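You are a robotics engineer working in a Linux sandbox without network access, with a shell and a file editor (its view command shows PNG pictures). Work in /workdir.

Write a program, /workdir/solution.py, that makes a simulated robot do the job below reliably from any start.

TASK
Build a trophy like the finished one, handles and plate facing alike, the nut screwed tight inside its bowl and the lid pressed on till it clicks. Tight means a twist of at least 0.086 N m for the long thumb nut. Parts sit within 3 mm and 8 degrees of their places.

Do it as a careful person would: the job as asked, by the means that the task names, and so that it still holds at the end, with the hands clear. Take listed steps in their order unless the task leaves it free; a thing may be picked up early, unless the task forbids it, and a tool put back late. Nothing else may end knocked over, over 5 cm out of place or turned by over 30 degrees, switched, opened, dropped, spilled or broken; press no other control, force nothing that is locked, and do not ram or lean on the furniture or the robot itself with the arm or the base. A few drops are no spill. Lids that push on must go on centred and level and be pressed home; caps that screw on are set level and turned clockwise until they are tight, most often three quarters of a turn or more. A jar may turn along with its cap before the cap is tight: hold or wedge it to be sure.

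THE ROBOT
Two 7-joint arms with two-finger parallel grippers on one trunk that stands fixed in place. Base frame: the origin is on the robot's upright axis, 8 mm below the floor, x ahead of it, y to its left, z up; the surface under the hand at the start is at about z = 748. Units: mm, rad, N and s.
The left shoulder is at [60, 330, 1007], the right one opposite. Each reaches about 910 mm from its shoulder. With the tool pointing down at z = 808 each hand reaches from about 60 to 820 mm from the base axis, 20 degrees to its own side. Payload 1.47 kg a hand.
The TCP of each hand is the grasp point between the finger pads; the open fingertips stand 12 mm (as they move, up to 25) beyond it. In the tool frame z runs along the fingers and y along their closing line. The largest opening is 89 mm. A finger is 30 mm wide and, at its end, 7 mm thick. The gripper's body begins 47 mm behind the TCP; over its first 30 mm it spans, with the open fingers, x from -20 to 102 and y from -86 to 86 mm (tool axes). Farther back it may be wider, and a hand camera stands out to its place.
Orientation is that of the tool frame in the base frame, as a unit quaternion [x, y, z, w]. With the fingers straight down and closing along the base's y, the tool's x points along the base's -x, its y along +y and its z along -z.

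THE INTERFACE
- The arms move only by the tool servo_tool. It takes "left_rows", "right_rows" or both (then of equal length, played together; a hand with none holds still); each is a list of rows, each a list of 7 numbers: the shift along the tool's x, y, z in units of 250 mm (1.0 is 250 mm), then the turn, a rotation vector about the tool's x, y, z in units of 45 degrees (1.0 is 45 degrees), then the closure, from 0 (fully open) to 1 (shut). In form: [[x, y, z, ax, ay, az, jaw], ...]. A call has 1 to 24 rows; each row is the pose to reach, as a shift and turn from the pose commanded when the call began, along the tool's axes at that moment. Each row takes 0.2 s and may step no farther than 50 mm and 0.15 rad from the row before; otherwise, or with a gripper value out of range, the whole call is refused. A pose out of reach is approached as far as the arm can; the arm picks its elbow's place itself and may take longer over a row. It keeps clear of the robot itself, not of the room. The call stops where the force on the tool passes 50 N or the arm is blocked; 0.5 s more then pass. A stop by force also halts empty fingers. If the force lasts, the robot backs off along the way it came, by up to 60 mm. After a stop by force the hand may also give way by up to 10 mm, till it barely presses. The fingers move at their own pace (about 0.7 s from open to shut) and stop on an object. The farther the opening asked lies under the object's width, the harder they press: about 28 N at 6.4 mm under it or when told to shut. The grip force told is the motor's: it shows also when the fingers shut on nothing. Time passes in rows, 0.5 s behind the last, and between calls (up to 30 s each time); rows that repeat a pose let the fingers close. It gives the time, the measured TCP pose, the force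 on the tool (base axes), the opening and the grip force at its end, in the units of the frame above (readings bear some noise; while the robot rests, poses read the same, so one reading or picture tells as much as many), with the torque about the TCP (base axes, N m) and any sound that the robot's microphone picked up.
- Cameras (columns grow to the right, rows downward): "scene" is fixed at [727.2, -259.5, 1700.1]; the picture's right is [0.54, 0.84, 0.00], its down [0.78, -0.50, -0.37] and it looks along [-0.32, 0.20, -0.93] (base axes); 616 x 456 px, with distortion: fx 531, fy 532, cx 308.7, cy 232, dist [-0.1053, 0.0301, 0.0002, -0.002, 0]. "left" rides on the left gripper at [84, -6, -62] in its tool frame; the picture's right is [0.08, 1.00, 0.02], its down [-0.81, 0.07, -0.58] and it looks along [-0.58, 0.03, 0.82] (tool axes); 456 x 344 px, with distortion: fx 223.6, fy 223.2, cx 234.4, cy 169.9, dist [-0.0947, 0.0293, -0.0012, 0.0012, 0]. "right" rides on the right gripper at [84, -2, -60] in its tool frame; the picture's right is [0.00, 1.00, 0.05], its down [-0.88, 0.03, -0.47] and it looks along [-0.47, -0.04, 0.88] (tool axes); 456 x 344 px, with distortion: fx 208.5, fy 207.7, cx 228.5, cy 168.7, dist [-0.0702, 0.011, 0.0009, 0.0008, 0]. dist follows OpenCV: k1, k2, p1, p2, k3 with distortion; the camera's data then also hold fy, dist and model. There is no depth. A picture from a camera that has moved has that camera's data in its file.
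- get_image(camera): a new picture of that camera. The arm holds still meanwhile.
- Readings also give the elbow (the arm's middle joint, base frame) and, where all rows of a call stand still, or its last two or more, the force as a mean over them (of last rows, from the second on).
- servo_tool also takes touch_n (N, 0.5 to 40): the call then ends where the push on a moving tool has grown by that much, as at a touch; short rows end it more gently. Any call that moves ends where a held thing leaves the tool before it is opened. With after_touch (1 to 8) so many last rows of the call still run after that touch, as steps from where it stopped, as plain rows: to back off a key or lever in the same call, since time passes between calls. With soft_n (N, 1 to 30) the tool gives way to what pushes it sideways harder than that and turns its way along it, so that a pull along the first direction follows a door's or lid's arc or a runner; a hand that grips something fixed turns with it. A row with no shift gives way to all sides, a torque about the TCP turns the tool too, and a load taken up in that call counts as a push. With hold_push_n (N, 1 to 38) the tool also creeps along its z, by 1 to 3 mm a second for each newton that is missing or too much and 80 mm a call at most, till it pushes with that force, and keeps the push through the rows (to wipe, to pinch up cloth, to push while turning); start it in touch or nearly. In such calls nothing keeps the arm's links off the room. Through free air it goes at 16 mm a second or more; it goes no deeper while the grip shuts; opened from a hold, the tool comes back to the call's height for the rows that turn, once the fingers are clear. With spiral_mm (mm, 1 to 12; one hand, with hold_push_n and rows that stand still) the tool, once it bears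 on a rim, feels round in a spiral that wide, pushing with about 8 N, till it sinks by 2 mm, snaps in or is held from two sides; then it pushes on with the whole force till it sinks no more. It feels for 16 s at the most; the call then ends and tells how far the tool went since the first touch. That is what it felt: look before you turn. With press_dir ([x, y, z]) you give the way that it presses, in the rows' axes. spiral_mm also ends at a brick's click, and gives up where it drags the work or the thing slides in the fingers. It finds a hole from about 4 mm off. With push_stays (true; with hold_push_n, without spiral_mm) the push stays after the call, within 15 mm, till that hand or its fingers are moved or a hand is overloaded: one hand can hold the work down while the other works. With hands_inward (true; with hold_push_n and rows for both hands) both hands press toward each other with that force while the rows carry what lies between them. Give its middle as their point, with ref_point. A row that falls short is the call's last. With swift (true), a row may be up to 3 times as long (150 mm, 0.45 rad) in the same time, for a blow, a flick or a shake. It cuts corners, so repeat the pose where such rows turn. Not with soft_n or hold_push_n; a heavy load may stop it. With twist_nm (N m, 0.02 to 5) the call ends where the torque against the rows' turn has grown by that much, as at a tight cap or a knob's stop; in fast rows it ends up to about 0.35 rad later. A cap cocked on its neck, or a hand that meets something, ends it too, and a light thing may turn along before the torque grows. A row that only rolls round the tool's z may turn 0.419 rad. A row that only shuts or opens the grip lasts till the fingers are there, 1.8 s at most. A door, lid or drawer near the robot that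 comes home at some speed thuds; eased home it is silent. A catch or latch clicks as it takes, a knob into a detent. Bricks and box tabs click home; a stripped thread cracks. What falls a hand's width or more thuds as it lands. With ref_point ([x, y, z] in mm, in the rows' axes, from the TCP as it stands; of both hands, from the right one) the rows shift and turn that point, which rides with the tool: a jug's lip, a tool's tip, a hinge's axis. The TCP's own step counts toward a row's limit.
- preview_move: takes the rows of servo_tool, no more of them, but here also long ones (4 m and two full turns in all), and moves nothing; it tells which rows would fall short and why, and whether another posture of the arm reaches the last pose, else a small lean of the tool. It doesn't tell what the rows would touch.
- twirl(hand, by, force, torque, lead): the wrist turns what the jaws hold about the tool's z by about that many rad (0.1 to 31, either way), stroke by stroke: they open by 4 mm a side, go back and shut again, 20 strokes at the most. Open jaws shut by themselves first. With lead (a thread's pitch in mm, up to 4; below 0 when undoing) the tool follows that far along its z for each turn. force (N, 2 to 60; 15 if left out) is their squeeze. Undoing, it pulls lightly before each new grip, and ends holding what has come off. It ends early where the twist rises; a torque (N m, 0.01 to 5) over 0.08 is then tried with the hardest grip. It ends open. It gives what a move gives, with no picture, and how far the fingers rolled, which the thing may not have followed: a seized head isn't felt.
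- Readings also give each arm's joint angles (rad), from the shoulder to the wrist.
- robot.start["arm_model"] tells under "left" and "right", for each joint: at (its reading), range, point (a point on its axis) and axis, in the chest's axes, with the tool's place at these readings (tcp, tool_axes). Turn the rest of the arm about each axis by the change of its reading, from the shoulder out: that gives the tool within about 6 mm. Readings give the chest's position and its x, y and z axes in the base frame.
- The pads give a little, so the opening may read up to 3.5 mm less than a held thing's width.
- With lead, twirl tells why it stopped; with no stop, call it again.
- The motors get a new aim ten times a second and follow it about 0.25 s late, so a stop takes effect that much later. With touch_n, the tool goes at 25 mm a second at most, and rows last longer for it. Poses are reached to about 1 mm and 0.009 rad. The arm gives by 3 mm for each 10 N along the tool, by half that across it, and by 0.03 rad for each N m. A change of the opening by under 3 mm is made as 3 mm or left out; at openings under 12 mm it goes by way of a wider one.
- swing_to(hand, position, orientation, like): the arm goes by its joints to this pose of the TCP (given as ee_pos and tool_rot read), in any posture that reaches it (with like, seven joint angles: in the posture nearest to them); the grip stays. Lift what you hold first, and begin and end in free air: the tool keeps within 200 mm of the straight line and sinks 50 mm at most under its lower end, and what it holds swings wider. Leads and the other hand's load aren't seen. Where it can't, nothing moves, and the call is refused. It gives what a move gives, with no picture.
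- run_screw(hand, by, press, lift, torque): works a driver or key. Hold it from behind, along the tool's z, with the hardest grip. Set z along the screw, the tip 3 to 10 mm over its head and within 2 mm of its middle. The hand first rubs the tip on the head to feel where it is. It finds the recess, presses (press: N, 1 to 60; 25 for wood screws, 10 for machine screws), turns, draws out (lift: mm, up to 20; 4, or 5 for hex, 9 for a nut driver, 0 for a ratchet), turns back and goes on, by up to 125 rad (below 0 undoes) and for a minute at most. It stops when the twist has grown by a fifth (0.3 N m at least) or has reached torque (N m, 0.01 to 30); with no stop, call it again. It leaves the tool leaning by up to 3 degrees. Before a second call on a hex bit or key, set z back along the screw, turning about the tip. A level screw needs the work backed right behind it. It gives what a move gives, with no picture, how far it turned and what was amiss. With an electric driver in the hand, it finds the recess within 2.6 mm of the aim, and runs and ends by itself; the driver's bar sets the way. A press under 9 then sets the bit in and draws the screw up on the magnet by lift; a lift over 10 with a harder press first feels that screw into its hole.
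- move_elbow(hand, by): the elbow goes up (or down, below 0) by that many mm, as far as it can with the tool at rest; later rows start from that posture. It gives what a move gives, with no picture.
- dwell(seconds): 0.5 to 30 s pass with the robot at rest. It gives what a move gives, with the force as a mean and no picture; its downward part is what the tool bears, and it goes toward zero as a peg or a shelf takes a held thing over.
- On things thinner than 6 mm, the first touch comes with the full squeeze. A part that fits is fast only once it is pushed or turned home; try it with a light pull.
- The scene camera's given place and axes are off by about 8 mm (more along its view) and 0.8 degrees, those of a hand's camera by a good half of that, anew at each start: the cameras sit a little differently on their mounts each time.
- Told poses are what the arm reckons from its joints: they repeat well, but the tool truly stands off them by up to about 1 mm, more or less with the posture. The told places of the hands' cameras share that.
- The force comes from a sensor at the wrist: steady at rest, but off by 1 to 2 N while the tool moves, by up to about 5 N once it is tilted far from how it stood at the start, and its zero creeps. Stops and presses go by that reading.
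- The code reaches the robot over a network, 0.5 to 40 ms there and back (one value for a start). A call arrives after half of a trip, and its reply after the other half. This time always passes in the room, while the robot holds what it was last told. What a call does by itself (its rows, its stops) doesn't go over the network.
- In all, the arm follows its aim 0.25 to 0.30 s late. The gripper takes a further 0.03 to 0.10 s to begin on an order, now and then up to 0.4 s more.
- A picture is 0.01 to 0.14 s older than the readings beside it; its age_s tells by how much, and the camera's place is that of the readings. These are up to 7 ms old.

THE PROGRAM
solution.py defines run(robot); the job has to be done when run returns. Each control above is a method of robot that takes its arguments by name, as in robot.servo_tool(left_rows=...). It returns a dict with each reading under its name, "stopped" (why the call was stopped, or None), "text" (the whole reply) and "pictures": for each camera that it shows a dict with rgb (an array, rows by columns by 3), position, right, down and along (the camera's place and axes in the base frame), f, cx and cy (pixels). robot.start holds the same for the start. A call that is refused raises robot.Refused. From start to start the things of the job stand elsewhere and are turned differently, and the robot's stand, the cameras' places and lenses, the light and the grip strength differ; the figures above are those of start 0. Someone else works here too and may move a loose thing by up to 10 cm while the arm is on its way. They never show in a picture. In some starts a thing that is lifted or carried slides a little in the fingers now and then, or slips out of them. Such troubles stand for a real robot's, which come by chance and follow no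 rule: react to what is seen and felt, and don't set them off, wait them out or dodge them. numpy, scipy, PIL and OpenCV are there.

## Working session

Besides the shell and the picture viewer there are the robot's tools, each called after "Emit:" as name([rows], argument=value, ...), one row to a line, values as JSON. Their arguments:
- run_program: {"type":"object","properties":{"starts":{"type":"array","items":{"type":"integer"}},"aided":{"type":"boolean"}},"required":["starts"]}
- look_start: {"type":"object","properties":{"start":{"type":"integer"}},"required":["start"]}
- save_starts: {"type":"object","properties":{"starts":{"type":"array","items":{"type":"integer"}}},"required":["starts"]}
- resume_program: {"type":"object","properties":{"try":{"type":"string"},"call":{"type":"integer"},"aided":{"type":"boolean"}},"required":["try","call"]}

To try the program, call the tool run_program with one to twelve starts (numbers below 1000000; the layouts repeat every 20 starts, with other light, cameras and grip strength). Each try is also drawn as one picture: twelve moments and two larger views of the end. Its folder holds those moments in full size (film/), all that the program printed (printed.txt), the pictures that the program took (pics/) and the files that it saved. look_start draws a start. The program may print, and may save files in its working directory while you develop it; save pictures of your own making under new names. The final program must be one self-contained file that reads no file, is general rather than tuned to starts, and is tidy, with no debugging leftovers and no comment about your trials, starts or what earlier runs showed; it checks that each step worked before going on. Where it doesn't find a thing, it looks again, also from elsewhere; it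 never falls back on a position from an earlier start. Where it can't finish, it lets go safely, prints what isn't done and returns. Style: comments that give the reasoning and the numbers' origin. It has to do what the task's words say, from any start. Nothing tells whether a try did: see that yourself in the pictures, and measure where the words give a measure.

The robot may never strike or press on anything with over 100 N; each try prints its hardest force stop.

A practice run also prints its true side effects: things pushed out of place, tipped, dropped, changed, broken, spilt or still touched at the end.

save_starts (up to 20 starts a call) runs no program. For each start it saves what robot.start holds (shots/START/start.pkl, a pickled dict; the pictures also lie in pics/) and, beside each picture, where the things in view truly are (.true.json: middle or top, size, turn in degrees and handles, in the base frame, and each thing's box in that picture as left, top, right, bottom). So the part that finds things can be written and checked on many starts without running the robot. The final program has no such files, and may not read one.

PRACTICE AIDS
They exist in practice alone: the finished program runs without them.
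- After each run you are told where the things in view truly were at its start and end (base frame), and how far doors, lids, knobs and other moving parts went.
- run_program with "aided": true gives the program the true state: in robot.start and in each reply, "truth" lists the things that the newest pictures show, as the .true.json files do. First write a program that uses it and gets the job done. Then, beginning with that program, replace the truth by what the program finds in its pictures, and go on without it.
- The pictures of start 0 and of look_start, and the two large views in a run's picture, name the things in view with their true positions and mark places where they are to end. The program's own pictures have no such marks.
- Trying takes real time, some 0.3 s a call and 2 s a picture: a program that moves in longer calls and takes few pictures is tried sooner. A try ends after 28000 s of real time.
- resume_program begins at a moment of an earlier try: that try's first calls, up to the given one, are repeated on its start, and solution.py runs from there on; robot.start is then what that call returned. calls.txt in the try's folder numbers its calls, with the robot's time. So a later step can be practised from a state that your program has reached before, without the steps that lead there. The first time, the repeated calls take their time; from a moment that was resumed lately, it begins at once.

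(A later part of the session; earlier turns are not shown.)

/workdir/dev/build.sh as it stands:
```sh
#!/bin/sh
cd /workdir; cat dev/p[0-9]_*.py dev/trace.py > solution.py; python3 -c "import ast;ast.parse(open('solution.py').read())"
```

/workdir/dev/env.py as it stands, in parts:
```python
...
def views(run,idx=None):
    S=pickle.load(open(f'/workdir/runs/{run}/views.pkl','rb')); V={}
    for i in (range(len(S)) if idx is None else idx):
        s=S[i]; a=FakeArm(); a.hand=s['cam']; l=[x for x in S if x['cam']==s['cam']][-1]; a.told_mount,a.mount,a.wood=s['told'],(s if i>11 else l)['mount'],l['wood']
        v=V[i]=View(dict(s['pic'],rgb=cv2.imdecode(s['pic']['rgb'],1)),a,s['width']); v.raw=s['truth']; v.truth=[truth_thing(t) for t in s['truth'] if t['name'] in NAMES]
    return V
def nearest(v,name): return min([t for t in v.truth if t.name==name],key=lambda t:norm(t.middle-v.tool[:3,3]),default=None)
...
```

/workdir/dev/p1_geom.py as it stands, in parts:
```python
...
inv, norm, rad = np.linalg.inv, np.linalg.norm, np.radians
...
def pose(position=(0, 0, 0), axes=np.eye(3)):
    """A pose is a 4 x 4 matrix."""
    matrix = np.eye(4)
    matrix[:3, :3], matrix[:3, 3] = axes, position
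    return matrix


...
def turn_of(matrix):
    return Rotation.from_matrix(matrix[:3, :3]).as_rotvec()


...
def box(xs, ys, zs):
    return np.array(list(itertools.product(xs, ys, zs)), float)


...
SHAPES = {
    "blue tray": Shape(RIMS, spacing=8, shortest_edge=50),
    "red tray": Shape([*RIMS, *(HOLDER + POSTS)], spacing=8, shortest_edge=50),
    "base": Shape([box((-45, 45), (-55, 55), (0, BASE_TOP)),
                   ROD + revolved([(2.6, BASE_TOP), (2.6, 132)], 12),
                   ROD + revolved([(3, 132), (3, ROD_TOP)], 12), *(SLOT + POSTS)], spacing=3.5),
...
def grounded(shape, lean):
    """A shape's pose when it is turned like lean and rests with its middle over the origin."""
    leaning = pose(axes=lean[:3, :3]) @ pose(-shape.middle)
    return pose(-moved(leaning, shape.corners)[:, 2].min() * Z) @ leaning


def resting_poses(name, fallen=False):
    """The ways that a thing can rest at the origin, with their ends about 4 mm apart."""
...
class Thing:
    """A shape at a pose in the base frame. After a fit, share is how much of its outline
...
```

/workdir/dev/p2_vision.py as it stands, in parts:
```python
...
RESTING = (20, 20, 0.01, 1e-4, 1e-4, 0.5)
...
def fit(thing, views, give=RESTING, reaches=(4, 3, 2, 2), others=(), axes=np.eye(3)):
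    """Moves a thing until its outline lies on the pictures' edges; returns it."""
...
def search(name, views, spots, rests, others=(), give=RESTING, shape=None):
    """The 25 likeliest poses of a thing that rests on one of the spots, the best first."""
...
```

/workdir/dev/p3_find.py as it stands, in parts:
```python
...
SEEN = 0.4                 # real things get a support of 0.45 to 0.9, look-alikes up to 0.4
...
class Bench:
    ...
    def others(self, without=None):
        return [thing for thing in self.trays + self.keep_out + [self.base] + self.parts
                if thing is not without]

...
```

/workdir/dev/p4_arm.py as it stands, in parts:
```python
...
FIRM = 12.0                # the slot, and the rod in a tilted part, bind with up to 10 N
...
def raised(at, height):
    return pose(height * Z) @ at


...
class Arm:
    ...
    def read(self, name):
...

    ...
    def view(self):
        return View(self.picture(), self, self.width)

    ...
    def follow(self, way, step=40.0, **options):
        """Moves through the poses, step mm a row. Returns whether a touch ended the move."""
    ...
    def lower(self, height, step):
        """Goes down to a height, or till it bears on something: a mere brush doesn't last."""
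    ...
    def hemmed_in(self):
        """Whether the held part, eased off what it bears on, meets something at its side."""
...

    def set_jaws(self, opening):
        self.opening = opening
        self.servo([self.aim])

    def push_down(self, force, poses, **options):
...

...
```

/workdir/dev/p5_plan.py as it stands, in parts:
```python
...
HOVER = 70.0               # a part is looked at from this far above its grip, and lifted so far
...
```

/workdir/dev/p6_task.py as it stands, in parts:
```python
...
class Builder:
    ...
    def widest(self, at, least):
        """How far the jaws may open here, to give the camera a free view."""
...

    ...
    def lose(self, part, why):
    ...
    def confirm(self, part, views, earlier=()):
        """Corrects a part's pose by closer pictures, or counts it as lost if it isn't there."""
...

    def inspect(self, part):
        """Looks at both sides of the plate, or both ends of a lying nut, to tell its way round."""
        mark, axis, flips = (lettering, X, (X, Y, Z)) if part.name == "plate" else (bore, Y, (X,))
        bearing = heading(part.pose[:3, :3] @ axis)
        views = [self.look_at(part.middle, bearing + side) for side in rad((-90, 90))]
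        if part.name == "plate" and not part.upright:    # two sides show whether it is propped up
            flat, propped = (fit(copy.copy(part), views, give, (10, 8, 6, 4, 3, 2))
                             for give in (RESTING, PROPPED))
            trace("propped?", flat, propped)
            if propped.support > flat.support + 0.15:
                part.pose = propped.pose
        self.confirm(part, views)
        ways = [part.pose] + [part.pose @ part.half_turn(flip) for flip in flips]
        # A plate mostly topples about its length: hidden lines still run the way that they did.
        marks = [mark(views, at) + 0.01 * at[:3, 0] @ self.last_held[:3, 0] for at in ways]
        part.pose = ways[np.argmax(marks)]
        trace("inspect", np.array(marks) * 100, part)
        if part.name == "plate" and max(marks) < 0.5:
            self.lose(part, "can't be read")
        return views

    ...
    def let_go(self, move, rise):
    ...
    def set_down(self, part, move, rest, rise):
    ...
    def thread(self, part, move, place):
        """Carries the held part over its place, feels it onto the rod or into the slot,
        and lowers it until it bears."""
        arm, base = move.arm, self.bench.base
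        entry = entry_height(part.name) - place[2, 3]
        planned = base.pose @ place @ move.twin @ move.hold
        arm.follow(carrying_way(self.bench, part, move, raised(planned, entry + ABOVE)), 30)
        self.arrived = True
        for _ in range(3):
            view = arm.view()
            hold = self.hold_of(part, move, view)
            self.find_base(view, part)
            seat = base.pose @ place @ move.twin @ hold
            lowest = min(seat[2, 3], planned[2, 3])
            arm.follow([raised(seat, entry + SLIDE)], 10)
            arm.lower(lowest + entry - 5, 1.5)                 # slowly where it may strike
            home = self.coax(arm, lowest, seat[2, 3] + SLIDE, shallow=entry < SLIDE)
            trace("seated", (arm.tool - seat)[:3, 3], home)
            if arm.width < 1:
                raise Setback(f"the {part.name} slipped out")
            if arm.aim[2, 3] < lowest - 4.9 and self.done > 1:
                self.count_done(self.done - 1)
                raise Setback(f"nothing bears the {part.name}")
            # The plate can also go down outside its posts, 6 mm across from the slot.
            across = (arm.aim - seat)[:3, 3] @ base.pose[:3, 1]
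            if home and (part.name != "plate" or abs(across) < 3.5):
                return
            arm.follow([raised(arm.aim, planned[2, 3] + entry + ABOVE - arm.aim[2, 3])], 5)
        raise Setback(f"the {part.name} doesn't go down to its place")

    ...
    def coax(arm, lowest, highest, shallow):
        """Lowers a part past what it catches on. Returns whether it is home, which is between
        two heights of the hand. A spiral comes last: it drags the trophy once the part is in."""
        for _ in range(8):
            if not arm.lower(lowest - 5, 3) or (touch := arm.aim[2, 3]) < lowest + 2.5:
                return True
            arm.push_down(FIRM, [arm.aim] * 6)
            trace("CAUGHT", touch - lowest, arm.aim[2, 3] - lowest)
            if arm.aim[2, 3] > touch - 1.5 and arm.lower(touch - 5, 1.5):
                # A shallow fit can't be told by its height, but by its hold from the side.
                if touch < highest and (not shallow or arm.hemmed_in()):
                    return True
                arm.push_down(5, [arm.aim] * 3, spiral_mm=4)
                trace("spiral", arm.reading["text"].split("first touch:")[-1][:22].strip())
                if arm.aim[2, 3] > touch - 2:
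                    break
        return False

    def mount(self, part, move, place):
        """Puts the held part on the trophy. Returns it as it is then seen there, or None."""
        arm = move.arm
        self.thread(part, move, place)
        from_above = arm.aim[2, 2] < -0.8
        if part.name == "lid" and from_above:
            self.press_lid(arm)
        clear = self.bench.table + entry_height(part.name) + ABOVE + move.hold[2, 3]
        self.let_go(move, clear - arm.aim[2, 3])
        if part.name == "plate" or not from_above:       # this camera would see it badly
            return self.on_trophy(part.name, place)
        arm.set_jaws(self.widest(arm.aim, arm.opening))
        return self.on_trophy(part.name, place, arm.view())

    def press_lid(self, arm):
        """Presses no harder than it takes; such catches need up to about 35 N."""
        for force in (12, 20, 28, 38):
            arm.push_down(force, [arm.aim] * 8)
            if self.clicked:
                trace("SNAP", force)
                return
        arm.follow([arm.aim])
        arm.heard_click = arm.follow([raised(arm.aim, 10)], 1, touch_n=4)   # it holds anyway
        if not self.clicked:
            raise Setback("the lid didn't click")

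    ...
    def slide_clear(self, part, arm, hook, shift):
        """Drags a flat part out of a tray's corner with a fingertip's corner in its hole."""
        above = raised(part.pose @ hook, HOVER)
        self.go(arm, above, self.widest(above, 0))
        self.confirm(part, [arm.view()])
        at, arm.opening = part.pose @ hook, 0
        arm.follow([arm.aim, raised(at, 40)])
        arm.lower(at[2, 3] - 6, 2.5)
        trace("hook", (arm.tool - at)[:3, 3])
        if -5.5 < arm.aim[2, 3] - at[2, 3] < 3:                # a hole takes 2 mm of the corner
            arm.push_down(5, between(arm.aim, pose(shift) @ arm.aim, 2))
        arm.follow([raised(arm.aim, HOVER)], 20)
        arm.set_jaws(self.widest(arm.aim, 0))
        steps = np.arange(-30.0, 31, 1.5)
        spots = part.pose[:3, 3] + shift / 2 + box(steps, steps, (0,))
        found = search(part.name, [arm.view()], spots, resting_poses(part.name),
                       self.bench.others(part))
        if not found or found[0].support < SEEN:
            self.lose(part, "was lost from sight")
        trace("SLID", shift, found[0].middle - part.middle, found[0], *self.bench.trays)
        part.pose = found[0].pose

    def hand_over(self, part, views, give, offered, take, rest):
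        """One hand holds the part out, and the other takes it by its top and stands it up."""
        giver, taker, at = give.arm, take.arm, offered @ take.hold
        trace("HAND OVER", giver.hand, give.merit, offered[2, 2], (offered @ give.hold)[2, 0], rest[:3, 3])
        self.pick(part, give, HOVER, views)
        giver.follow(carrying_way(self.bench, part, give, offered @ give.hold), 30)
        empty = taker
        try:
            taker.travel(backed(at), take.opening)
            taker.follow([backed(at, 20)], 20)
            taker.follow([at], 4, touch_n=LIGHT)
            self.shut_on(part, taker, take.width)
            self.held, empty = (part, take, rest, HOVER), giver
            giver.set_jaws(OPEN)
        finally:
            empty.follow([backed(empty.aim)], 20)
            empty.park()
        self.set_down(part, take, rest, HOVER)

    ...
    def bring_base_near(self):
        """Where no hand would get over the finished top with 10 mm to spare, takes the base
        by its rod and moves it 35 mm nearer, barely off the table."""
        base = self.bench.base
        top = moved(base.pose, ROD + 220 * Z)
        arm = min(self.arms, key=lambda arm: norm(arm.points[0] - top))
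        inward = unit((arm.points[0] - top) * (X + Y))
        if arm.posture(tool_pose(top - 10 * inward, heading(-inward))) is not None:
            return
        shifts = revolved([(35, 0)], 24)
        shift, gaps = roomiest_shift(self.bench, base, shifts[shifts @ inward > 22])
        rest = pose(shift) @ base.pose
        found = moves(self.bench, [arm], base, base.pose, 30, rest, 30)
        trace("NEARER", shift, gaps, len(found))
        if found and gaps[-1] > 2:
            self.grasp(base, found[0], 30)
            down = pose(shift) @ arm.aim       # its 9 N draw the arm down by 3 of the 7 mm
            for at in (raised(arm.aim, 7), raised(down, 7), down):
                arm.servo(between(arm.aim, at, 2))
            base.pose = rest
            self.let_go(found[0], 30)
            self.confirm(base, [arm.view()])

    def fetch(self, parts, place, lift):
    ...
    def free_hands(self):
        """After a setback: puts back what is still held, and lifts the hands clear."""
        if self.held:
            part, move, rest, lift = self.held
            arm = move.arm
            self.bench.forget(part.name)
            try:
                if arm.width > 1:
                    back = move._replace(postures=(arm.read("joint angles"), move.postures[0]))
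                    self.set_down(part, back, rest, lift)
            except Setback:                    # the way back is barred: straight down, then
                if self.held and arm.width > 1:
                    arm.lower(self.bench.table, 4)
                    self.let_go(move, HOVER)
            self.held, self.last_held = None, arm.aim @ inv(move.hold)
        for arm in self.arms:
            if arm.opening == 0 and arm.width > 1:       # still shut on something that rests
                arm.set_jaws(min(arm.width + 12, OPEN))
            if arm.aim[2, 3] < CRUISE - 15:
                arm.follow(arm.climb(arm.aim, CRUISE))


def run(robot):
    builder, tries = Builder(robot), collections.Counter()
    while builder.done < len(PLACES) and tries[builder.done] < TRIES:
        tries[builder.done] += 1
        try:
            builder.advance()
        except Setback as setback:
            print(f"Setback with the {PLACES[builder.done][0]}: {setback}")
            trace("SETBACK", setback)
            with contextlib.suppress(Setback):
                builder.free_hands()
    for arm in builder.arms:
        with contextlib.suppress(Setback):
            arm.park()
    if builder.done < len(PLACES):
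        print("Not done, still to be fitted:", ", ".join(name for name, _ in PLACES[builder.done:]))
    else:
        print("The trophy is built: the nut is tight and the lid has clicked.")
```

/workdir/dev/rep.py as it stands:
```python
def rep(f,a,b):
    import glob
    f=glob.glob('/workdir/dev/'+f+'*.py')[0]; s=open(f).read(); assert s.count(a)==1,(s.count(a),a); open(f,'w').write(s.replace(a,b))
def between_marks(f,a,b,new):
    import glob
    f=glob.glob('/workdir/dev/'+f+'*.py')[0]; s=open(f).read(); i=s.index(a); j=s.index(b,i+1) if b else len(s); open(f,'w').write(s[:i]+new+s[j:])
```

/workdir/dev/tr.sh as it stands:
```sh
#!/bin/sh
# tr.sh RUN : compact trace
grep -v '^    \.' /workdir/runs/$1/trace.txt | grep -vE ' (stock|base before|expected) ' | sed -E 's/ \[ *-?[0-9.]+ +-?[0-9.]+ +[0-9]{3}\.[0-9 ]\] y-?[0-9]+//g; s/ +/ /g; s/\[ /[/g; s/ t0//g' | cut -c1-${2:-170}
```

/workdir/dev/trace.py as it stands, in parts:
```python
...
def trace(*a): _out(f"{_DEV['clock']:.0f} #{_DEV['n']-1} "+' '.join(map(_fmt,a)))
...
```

```bash
cd /workdir; cat > /tmp/e.py <<'EOF'
import sys; sys.path.insert(0,'/workdir/dev')
from rep import *
rep('p4','''    def set_jaws(self''','''    def stuck(self):
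        """Whether the held part resists a pull that is too light to lift the 9 N trophy."""
        self.follow([self.aim])                # ends any push
        return self.follow([raised(self.aim, 10)], 1, touch_n=4)

    def set_jaws(self''')
rep('p6','''            if home and (part.name != "plate" or abs(across) < 3.5):
''','''            if (home and (part.name != "plate" or abs(across) < 3.5)) or arm.stuck():
''')
between_marks('p6','''        for _ in range(8):
            if not arm.lower(lowest''','''    def mount(self''','''        for _ in range(8):
            if not arm.lower(lowest - 5, 3) or (touch := arm.aim[2, 3]) < lowest + 2.5:
                return True
            arm.push_down(FIRM, [arm.aim] * 6)
            trace("CAUGHT", touch - lowest, arm.aim[2, 3] - lowest)
            if arm.aim[2, 3] > touch - 1.5 and arm.lower(touch - 5, 1.5):
                # A shallow fit can't be told by its height, but by its hold from the side.
                if touch < highest and (not shallow or arm.heard_click or arm.hemmed_in()):
                    return True
                arm.push_down(5, [arm.aim] * 3, spiral_mm=4)
                trace("spiral", arm.reading["text"].split("first touch:")[-1][:22].strip())
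                if arm.aim[2, 3] > touch - 2:
                    break
        return False

''')
rep('p6','''        arm.follow([arm.aim])
        arm.heard_click = arm.follow([raised(arm.aim, 10)], 1, touch_n=4)   # it holds anyway
''','''        arm.heard_click = arm.stuck()          # it may hold without having been heard
''')
between_marks('p6','''            try:
                if arm.width > 1:
                    back =''','''            self.held, self.last_held = None, arm.aim''','''            with contextlib.suppress(Setback):
                if arm.width > 1 and not arm.stuck():
                    back = move._replace(postures=(arm.read("joint angles"), move.postures[0]))
                    self.set_down(part, back, rest, lift)
            if self.held and arm.width > 1:    # it is fast, or the way back is barred
                arm.lower(self.bench.table, 4)
                self.let_go(move, HOVER)
''')
EOF
python3 /tmp/e.py; sh dev/build.sh; sh dev/tr.sh 034_start178 150 | sed -n '/NEARER/,/MOVE <plinth/p' | head -40; grep -c "heard: snap" runs/034_*/trace.txt; grep -h "heard" runs/03[234]*/trace.txt | grep -o "heard: [a-z]*" | sort | uniq -c
```

```text
41 #11 NEARER [-17.5 -30.3 0. ] [30. 30. 30. 30. 27.5 21.4] 5
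75 #12 confirm <base 0.75 E[0.2 -0.1 0. ] dy-1> 0.75
79 #13 confirm <base 0.72 E[0.1 -0.1 -0. ] dy-0> 0.72
80 #13 gripped 5.90 27.3
90 #14 confirm <base 0.39 E[-3.8 -3. 0. ] dy-1> 0.44
106 #16 confirm <plate 0.78 E[0.5 -0.6 0.7] dy-180> 0.78
106 #16 inspect [-2.5 37.9 21.9 75.3] <plate 0.61 E[0.4 -0.6 0.7] dy0>
106 #16 MOVE <plate 0.61 E[0.4 -0.6 0.7] dy0> right 15.26 0.00 77
116 #17 confirm <plate 0.84 E[0.6 -0.7 0.7] dy-1> 0.83
122 #18 confirm <plate 0.90 E[-0.2 -0.9 0.7] dy-0> 0.94
124 #18 gripped 62.00 27.7
131 #19 in hand <plate 0.85 E[1.4 -0.6 0.9] dy-0> [-0.2 -0.1 -4. ]
131 #19 base <base 0.19 E[-3.7 -2.8 0. ] dy-1> 
131 #19 SETBACK the base isn't where it was
152 #20 base <base 0.75 E[1. -1.4 0. ] dy-0> PUSHED
152 #20 placed <plate 0.09 E[141.4 107.2 26.7] dy24>
160 #21 base <base 0.72 E[1.1 -0.8 0. ] dy-0> 
160 #21 placed <plate 0.10 E[145.9 108.7 26.7] dy24>
202 #33 SURVEY 749.66 <red tray 0.71 E[1.5 0.6 1.2] dy0> <blue tray 0.60> <base 0.69 E[1.4 -0.2 0. ] dy-0>
246 #35 confirm <plate 0.81 E[-0. 0.1 0.7] dy180> 0.81
246 #35 inspect [4.1 37.7 10.7 74.2] <plate 0.63 E[-0.1 0.1 0.7] dy-0>
246 #35 MOVE <plate 0.63 E[-0.1 0.1 0.7] dy-0> right 15.70 0.00 77
256 #36 confirm <plate 0.81 E[0.2 -0.2 0.7] dy-1> 0.78
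261 #37 confirm <plate 0.92 E[-0.4 -0.2 0.7] dy-1> 0.95
263 #37 gripped 62.00 27.5
269 #38 in hand <plate 0.83 E[0.4 -1.3 0.3] dy-1> [-0.6 -0.3 0. ]
269 #38 base <base 0.68 E[1.4 -0.7 -0. ] dy-0> 
277 #38 seated [0.4 0.2 0.7] True
287 #39 base <base 0.77 E[1.9 -0.7 -0. ] dy-0> 
287 #39 placed <plate 0.44 E[2.3 -0.1 -0.4] dy0>
296 #40 confirm <plinth 0.93 E[0.1 0.3 0.7] dy-0> 0.93
304 #40 hook [-0.1 -0. -2.2]
312 #41 SLID [17.7 17.7 0. ] [16.3 15.4 0. ] <plinth 0.94 E[-0.6 -0.3 0.7] dy0> <red tray 0.71 E[1.5 0.6 1.2] dy0> <blue tray 0.60>
312 #41 MOVE <plinth 0.82 E[-0.6 -0.3 0.7] dy0> left 13.27 35.00 70
runs/034_start145/trace.txt:1
runs/034_start160/trace.txt:1
runs/034_start161/trace.txt:1
runs/034_start162/trace.txt:1
runs/034_start163/trace.txt:1
runs/034_start164/trace.txt:1
runs/034_start165/trace.txt:1
runs/034_start166/trace.txt:1
runs/034_start170/trace.txt:1
runs/034_start172/trace.txt:1
runs/034_start176/trace.txt:1
runs/034_start178/trace.txt:1
     33 heard: snap
```

```bash
cd /workdir; export OMP_NUM_THREADS=1 OPENBLAS_NUM_THREADS=1; grep -l NEARER runs/*/trace.txt; cat > dev/t43.py <<'EOF'
exec(open('/workdir/dev/env.py').read())
for f in sorted(glob.glob('/workdir/runs/*/trace.txt')):
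    s=open(f).read(); m=re.search(r'NEARER \[([^\]]*)\]',s); run=f.split('/')[-2]
    c=re.findall(r'#(\d+) confirm <base',s)
    if not m or len(c)<3 or not os.path.exists(f'/workdir/runs/{run}/views.pkl'): continue
    shift=np.array(m[1].split(),float); V=views(run,[int(c[1]),int(c[2])]); a,b=V.values()
    t0,t1=nearest(a,'base'),nearest(b,'base'); rest=pose(shift)@t0.pose
    print(run,'miss',(t1.pose-rest)[:3,3],np.degrees(turn_of(inv(rest)@t1.pose)[2]))
    p=fit(Thing('base',rest),[b],RESTING,(8,6,4,3,2)); print('  old',p.support,p.middle-t1.middle)
    steps=np.arange(-15.,16,1.5)
    p=search('base',[b],Thing('base',rest).middle*(X+Y)+rest[2,3]*Z+box(steps,steps,(0,)),[grounded(SHAPES['base'],rest)])[0]; print('  search',p.support,p.middle-t1.middle)
    steps=np.arange(-30.,31,1.5); t=time.time()
    p=search('base',[b],Thing('base',rest).middle*(X+Y)+rest[2,3]*Z+box(steps,steps,(0,)),resting_poses('base'))[0]; print('  search all',p.support,p.middle-t1.middle,np.degrees(turn_of(inv(p.pose)@t1.pose)[2]),time.time()-t)
EOF
python3 dev/t43.py
```

```text
runs/018_start58/trace.txt
runs/019_start58/trace.txt
runs/021_start78/trace.txt
runs/022_start78/trace.txt
runs/026_start78/trace.txt
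runs/032_start138/trace.txt
runs/034_start178/trace.txt
018_start58 miss [5.5 5.3 0. ] 0.0
  old 0.3798367380789579 [-4.11 -3.94 -0.  ]
  search 0.7285790288024697 [ 0.69 -1.18 -0.  ]
  search all 0.7305278499634279 [ 0.66 -1.18 -0.  ] 0.2649597678982058 0.2688605785369873
019_start58 miss [17.5 30.3  0. ] 1.6854371966546223e-15
  old 0.0772418836065193 [-19.66 -30.69  -0.  ]
  search 0.19100748271479032 [-32.32 -20.58  -0.  ]
  search all 0.6740772564166015 [-0.76 -0.2  -0.  ] -0.21544312359822965 0.28760385513305664
021_start78 miss [-5.5 27.3  0. ] 163.99999999999997
  old 0.13149550447113523 [  7.41 -27.99   0.  ]
  search 0.14647852248859214 [ 13.83 -37.1   -0.  ]
  search all 0.6899918988511603 [-0.57 -0.43 -0.  ] 0.05084590797971313 0.29352378845214844
022_start78 miss [4.5 2.3 0. ] 0.0
  old 0.66956256724045 [-1.18  0.22 -0.  ]
  search 0.6772773457690009 [-1.05  0.26 -0.  ]
  search all 0.6749083844017152 [-1.04  0.25 -0.  ] 0.39228168756085974 0.30416417121887207
026_start78 miss [3.5 2.3 0. ] 0.0
  old 0.6745623652001762 [-0.72  0.25 -0.  ]
  search 0.6712501007517325 [-0.65  0.25 -0.  ]
  search all 0.671076681192217 [-0.64  0.25 -0.  ] 0.42141698561073754 0.2752692699432373
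032_start138 miss [2.5 2.3 0. ] 0.0
  old 0.7594499650270689 [ 0.02  0.53 -0.  ]
  search 0.7675428813408385 [ 0.1   0.58 -0.  ]
  search all 0.7631647341843096 [ 0.1   0.58 -0.  ] 0.23652127067365095 0.28285646438598633
034_start178 miss [4.5 6.3 0. ] 0.0
  old 0.39474332155230357 [-3.83 -3.01 -0.  ]
  search 0.7602637928575711 [ 1.   -0.15 -0.  ]
  search all 0.7635137186954549 [ 1.   -0.16 -0.  ] 0.3936921235964733 0.3066222667694092
```

```bash
cd /workdir; cat > /tmp/e.py <<'EOF'
import sys; sys.path.insert(0,'/workdir/dev')
from rep import *
between_marks('p6','''        arm.set_jaws(self.widest(arm.aim, 0))
        steps = np.arange(-30.0''','''    def hand_over(self''','''        self.find_again(part, arm, shift / 2)
        trace("SLID", shift, part, *self.bench.trays)

''')
rep('p6','''    def inspect(self, part):''','''    def find_again(self, thing, arm, shift):
        """Finds a thing that this hand has just moved, within 30 mm of the expected shift."""
        arm.set_jaws(self.widest(arm.aim, arm.opening))
        steps = np.arange(-30.0, 31, 1.5)
        spots = thing.pose[:3, 3] + shift + box(steps, steps, (0,))
        found = search(thing.name, [arm.view()], spots, resting_poses(thing.name),
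                       self.bench.others(thing), shape=thing.shape)
        if not found or found[0].support < SEEN:
            self.lose(thing, "was lost from sight")
        thing.pose = found[0].pose

    def inspect(self, part):''')
rep('p6','''            base.pose = rest
            self.let_go(found[0], 30)
            self.confirm(base, [arm.view()])
''','''            base.pose = rest
            self.let_go(found[0], 30)
            self.find_again(base, arm, 0)
''')
EOF
python3 /tmp/e.py; sh dev/build.sh; grep -n "middle" dev/p1_geom.py | head; cat dev/p5_plan.py
```

```text
65:        self.middle = (self.corners.min(0) + self.corners.max(0)) / 2
66:        self.radius = norm(self.corners - self.middle, axis=1).max()
164:# Sizes are measured in rectified close-ups. A part's origin is the middle of its foot.
226:    """A shape's pose when it is turned like lean and rests with its middle over the origin."""
227:    leaning = pose(axes=lean[:3, :3]) @ pose(-shape.middle)
285:        """Half a turn about one of its own axes through its middle."""
286:        return pose(self.shape.middle) @ turn(np.pi * axis) @ pose(-self.shape.middle)
297:    def middle(self):
298:        return moved(self.pose, self.shape.middle)
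# ---------------------------------------------------------------- choosing a grip

# Each part's width between the pads, and how far above its foot the fingertips stay. The
# column is held high so that the palm ends above the rod, the stem by its middle bead,
# the nut by what stands out of the bowl, and the lid by its star.
GRIPS = {"plate": (3, 19), "plinth": (54, 3), "collar": (41.5, 0.8), "column": (31.5, 31),
         "stem": (21, 11), "bowl": (58, 20), "nut": (16, 27), "lid": (7, 35), "base": (6, 129)}
# For parts that lie: the width, and the points of the axis that the pads may close on. The
# plate is then held by its ends, the stem by its top, and the lid by two points of its star.
SIDE_GRIPS = {"nut": (16, (28, 11, -6)), "column": (31.5, (28, 14)), "stem": (24, (23,)),
              "plate": (61, (26, 14, 0, -12)), "lid": (33, (49,))}
SLIDE = 10.0               # how far a part may slide down in the fingers unseen
HOVER = 70.0               # a part is looked at from this far above its grip, and lifted so far

# hold: the tool's pose in the part's frame; width: the part's between the pads; twin: a turn
# that leaves the part as it is; opening: the jaws' before they shut.
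Grip = collections.namedtuple("Grip", "hold width")
Stance = collections.namedtuple("Stance", "merit twin opening posture")
Move = collections.namedtuple("Move", "merit arm hold width opening twin postures")


def grips(part, at):
    """The ways to hold a part that rests at a pose."""
    up = at[2, :3]
    if up[2] > 0.9 and part.name == "plate":             # by its faces, or by its ends
        return [*top_grips(*GRIPS["plate"], (0, 180)), *top_grips(61, 20, (90, 270))]
    if up[2] > 0.9 and part.name == "base":
        return list(top_grips(*GRIPS["base"], (0, 180), pose(ROD)))
    if up[2] > 0.9:
        return list(top_grips(*GRIPS[part.name]))
    if up[2] < -0.9 and part.name == "plate":
        return list(top_grips(61, 20, (90, 270), part.half_turn(Y)))
    if up[2] < -0.9 and part.name == "stem":             # its wide foot is uppermost
        return list(top_grips(33, 12, frame=part.half_turn(Y)))
    if up[2] > -0.9 and part.name in SIDE_GRIPS:
        return [grip for grip in side_grips(part, up, *SIDE_GRIPS[part.name]) if holds(part, grip)]
    return []


def top_grips(width, height, yaws=(0,), frame=pose()):
    """Tilted by 35 degrees, the hand lets the rod pass between its body and its camera.
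    On a low part the fingers' lower corners then do the holding, just off the floor."""
    corner = min(height, 2)
    for yaw, tilt in itertools.product(rad(yaws), rad((0, 18, 35, -15))):
        slope = abs(np.sin(tilt))
        inset = min(15, max(height - corner, 1.1) / (slope + 1e-6))
        yield Grip(frame @ tool_pose(max(height, corner + inset * slope) * Z, yaw, tilt)
                   @ pose((np.sign(tilt) * (15 - inset), 0, -fingertip(width))), width)


def side_grips(part, up, width, heights):
    """Grips on a lying part that the hand can keep as it stands the part up. The pads reach
    6 mm beyond their point, toward the foot and downward, where the floor allows."""
    floor = (part.shape.corners @ up).min() + (0 if part.name == "plate" else 2)
    for height, side, tilt in itertools.product(heights, (1, -1), rad((90, 75, 60, 40))):
        hand = tool_pose(height * Z, heading(-side * up), side * tilt)
        slope, _, steepness = up @ hand[:3, :3] * (-side, 0, -1)
        drop = height * up[2] - floor
        if drop < 3 and abs(slope) > 0.1:                # the pads' round corners would miss it
            continue
        inset = min(24, drop / max(2 * slope, 1e-6))
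        depth = min(6, (drop - max(inset * slope, (inset - 30) * slope)) / max(steepness, 0.1))
        yield Grip(hand @ pose((side * (inset - 15), 0, depth - fingertip(width))), width)
    if part.name in ("nut", "column", "plate"):
        # Hemmed in, it can still be lifted out by foot and top; a rod's stand above a tray's rim.
        across = unit(np.cross(Z, up))
        along, thin = np.cross(up, across), part.name == "plate"
        length = np.ptp(part.shape.corners @ along)
        level = floor + (0 if thin else 9.5) + fingertip(length) - part.shape.middle @ up
        asides = (0, 9, -9, 17, -17, 24, -24) if thin else (0, 9, -9)
        for side, aside in itertools.product((1, -1), asides):
            position = part.shape.middle + level * up + aside * across
            yield Grip(pose(position, np.c_[-side * across, side * along, -up]), length)


def holds(part, grip):
    """Whether what comes between the pads is as wide as the grip expects."""
    x, y, z = moved(inv(grip.hold), part.shape.skin).T
    y = y[(abs(x) < 15) & (z < fingertip(grip.width))]
    return len(y) > 0 and abs(np.ptp(y) - grip.width) < 1.5


def twins(name, at):
    """The turns about its own z that leave a standing part as it is."""
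    if abs(at[2, 2]) < 0.9 or name == "plate":
        return [pose()]
    return [turn(angle * Z) for angle in np.arange(0, 6.28, PERIOD.get(name, rad(7.5)))]


def stances(bench, arms, part, at, grip, rise, plays):
    """For each arm that can, its roomiest way to hold a part at a pose and rise from there,
    with the jaws wider than the part by one of the plays."""
    if moved(at @ grip.hold, np.vstack(HAND))[:, 2].min() < bench.table + 12:    # over pencils
        return {}
    points, clutter = (cloud[norm((cloud - at[:3, 3])[:, :2], axis=1) < reach]
                       for cloud, reach in ((bench.obstacles(part), 400), (bench.clutter, 80)))
    floor = moved(at, part.shape.corners)[:, 2].min()
    points[points[:, 2] < floor + 1.5] -= 6 * Z          # the tips may come near to the floor
    options, best = [], {}
    for twin, play in itertools.product(twins(part.name, at), plays):
        tool, opening = at @ twin @ grip.hold, max(grip.width + play, 14)   # jaws shun under 12
        gap = min(room(tool, points, opening, grip.width), play / 2 if len(plays) > 1 else 8)
        if gap > 1:                                      # clutter may be a mere shadow
            gap += np.clip(room(tool, clutter, opening, grip.width), -2, 2)
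            options.append((gap, twin, opening, tool))
    options.sort(key=lambda option: -option[0])
    for arm in arms:
        for merit, twin, opening, tool in options:
            if arm in best and best[arm].merit > merit - 0.3:
                break
            above = arm.posture(raised(tool, rise))
            if above is not None and arm.reaches(tool):
                # The wrist's roll and the elbow should stay well inside their ranges.
                merit -= max(abs(above[6]) - 2, 0) + 4 * max(abs(above[3] - 1.6) - 0.6, 0)
                if arm not in best or merit > best[arm].merit:
                    best[arm] = Stance(merit, twin, opening, above)
    return best


def moves(bench, arms, part, start, lift, goal, rise):
    """The ways for one hand to lift a part and lower it to a goal, the best first."""
    found = []
    for grip in grips(part, start):
        takes = stances(bench, arms, part, start, grip, lift, (16, 7))
        puts = stances(bench, list(takes), part, goal, grip, rise, (8,)) if takes else {}
        for arm, put in puts.items():
            take, tilt = takes[arm], np.arcsin((start @ grip.hold)[2, 0])
            found.append(Move(take.merit + put.merit - max(3 * tilt, -8 * tilt), arm,
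                              take.twin @ grip.hold, grip.width, take.opening,
                              put.twin @ inv(take.twin), (take.posture, put.posture)))
    return sorted(found, key=lambda move: -move.merit)


def bare_spots(bench, arms, part):
    """The four best spots to put a part down on: roomy, and in easy reach."""
    spots, roominess = bench.bare[:, :3], bench.bare[:, 3] - part.shape.radius
    reach = np.max([norm((spots - arm.points[0])[:, :2], axis=1) for arm in arms], 0)
    merit = np.minimum(roominess, 20) - np.maximum(reach - 600, 0) / 5
    for _ in range(4):
        spot = spots[merit.argmax()]
        merit[norm(spots - spot, axis=1) < 60] = -np.inf
        yield spot


def relay_plan(bench, arms, part, goal, rise):
    """A move to a pose on a bare spot, if possible one from where another move gets to the
    goal; or None. A part is better stood up there, except for the slender nut. One that is
    upside down gets only as far as lying."""
    leans = [turn(rad(FALLEN[part.name][0])) if part.pose[2, 2] < -0.9 else pose()]
    if not part.upright:
        leans.insert(part.name != "nut", part.pose)
    makeshift = None
    for spot, lean in itertools.product(bare_spots(bench, arms, part), leans):
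        plans = []
        for yaw in np.arange(0, 2 * np.pi / len(twins(part.name, lean)), rad(45)):
            rest = pose(spot) @ turn(yaw * Z) @ grounded(part.shape, lean)
            for first in moves(bench, arms, part, part.pose, HOVER, rest, HOVER)[:1]:
                makeshift = makeshift or (first, rest)
                plans += [(first.merit + second.merit, first, rest)
                          for second in moves(bench, arms, part, rest, HOVER, goal, rise)[:1]]
        if plans:
            return max(plans, key=lambda plan: plan[0])[1:]
    return makeshift


def offers(bench, giver, plate):
    """A plate that lies flat or upside down can only be lifted by its ends, and can't be stood
    up so. These are the moves that hold it out to the other hand, and its poses there."""
    for grip in grips(plate, plate.pose):
        # The pads must be on the middle of its ends to bear the turn, and leave its top free.
        aside = moved(inv(grip.hold), plate.shape.middle)[0]
        if grip.width < 50 or abs(aside) > 10 or grip.hold[2, 2] < -0.1:
            continue
        takes = stances(bench, [giver], plate, plate.pose, grip, HOVER, (16, 7))
        for take, roll in itertools.product(takes.values(), (0, np.pi)):
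            level = tool_pose((450, 0, CRUISE), -giver.side * np.pi / 2, np.pi / 2) @ turn(roll * Z)
            offered = level @ inv(grip.hold)
            if offered[2, 2] > -0.1 and giver.reaches(level):
                yield Move(take.merit, giver, *grip, take.opening, pose(),
                           (take.posture, giver.posture(level))), offered


def handing_plan(bench, arms, plate):
    """The giving hand's move and where it ends, and the same for the taking hand; or None."""
    found = [offer for giver in arms for offer in offers(bench, giver, plate)]
    for give, offered in sorted(found, key=lambda offer: -offer[0].merit):
        taker = arms[give.arm is arms[0]]
        for spot, yaw, side in itertools.product(bare_spots(bench, arms, plate),
                                                 rad((0, 45, -45, 90, -90)), (0, 180)):
            grip = next(top_grips(*GRIPS["plate"], (side,)))
            at, rest = offered @ grip.hold, pose(spot) @ turn((yaw + rad(side)) * Z)
            if at[0, 0] > 0 and taker.reaches(at, backed(at)):
                for put in stances(bench, [taker], plate, rest, grip, HOVER, (8,)).values():
                    take = Move(put.merit, taker, *grip, 24, pose(), (taker.posture(at), put.posture))
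                    return give, offered, take, rest
    return None


def roomiest_shift(bench, thing, shifts):
    """The shift along the floor that leaves a thing most room, and the gaps on the way."""
    points, clutter = (cloud[norm(cloud - thing.pose[:3, 3], axis=1) < 160]
                       for cloud in (bench.obstacles(thing), bench.clutter - 10 * Z))
    gaps = np.array([[thing.distance(points - share * shift).min(initial=30)
                      for share in np.linspace(0, 1, 6)] for shift in shifts])
    run_over = np.array([(thing.distance(clutter - shift) < 0).sum() for shift in shifts])
    best = (gaps[:, -1] + 3 * gaps.min(1) - run_over / 20).argmax()
    return shifts[best], gaps[best]


def sliding_plan(bench, arms, part):
    """For a hemmed-in part: an arm, the tool's pose in the part's frame that puts a corner
    of the shut fingers into its hole, and a shift that gains room; or None."""
    shift, gaps = roomiest_shift(bench, part, revolved([(15, 0), (25, 0)], 16))
    if gaps[0] > 12 or gaps[-1] < gaps[0] + 4:
        return None
    points, top = bench.obstacles(part), 2 * part.middle - part.pose[:3, 3]
    for slack, side, arm in itertools.product(rad((0, 45, -45, 90, -90, 135, -135)), (1, -1), arms):
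        # Leaning both ways points one corner of the fingertips straight down.
        at = (tool_pose(top, heading(-shift) + slack, rad(35))
              @ turn(side * rad(28) * X) @ pose((15, -7 * side, -fingertip(0))))
        ends = at, pose(shift) @ at, raised(at, HOVER)
        if all(room(end, points, 0, 0) > 2 for end in ends) and arm.reaches(*ends):
            return arm, inv(part.pose) @ at, shift
    return None


def carrying_way(bench, part, move, end):
    """The lowest way to a pose on which the hand and the part pass over everything."""
    arm, points = move.arm, bench.obstacles(part)
    # Going as the joints would keeps each of them inside its range.
    arc = [arm.forward(angles)[0] for angles in np.linspace(*move.postures, 16)[1:-1]]
    lowest = max(arm.aim[2, 3], end[2, 3])
    for height in lowest + np.arange(0, 250, 25):
        level = [raised(at, height - at[2, 3]) for at in [arm.aim] + arc]
        if all(room(at, points, move.opening, move.opening) > 12
               and Thing(part.name, at @ inv(move.hold)).distance(points).min() > 10 + SLIDE
               for at in level):
            return (arm.climb(arm.aim, height)[1:] + [arm.within_reach(at) for at in level[1:]]
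                    + arm.climb(end, height)[::-1])
    raise Setback("there is no free way")
```

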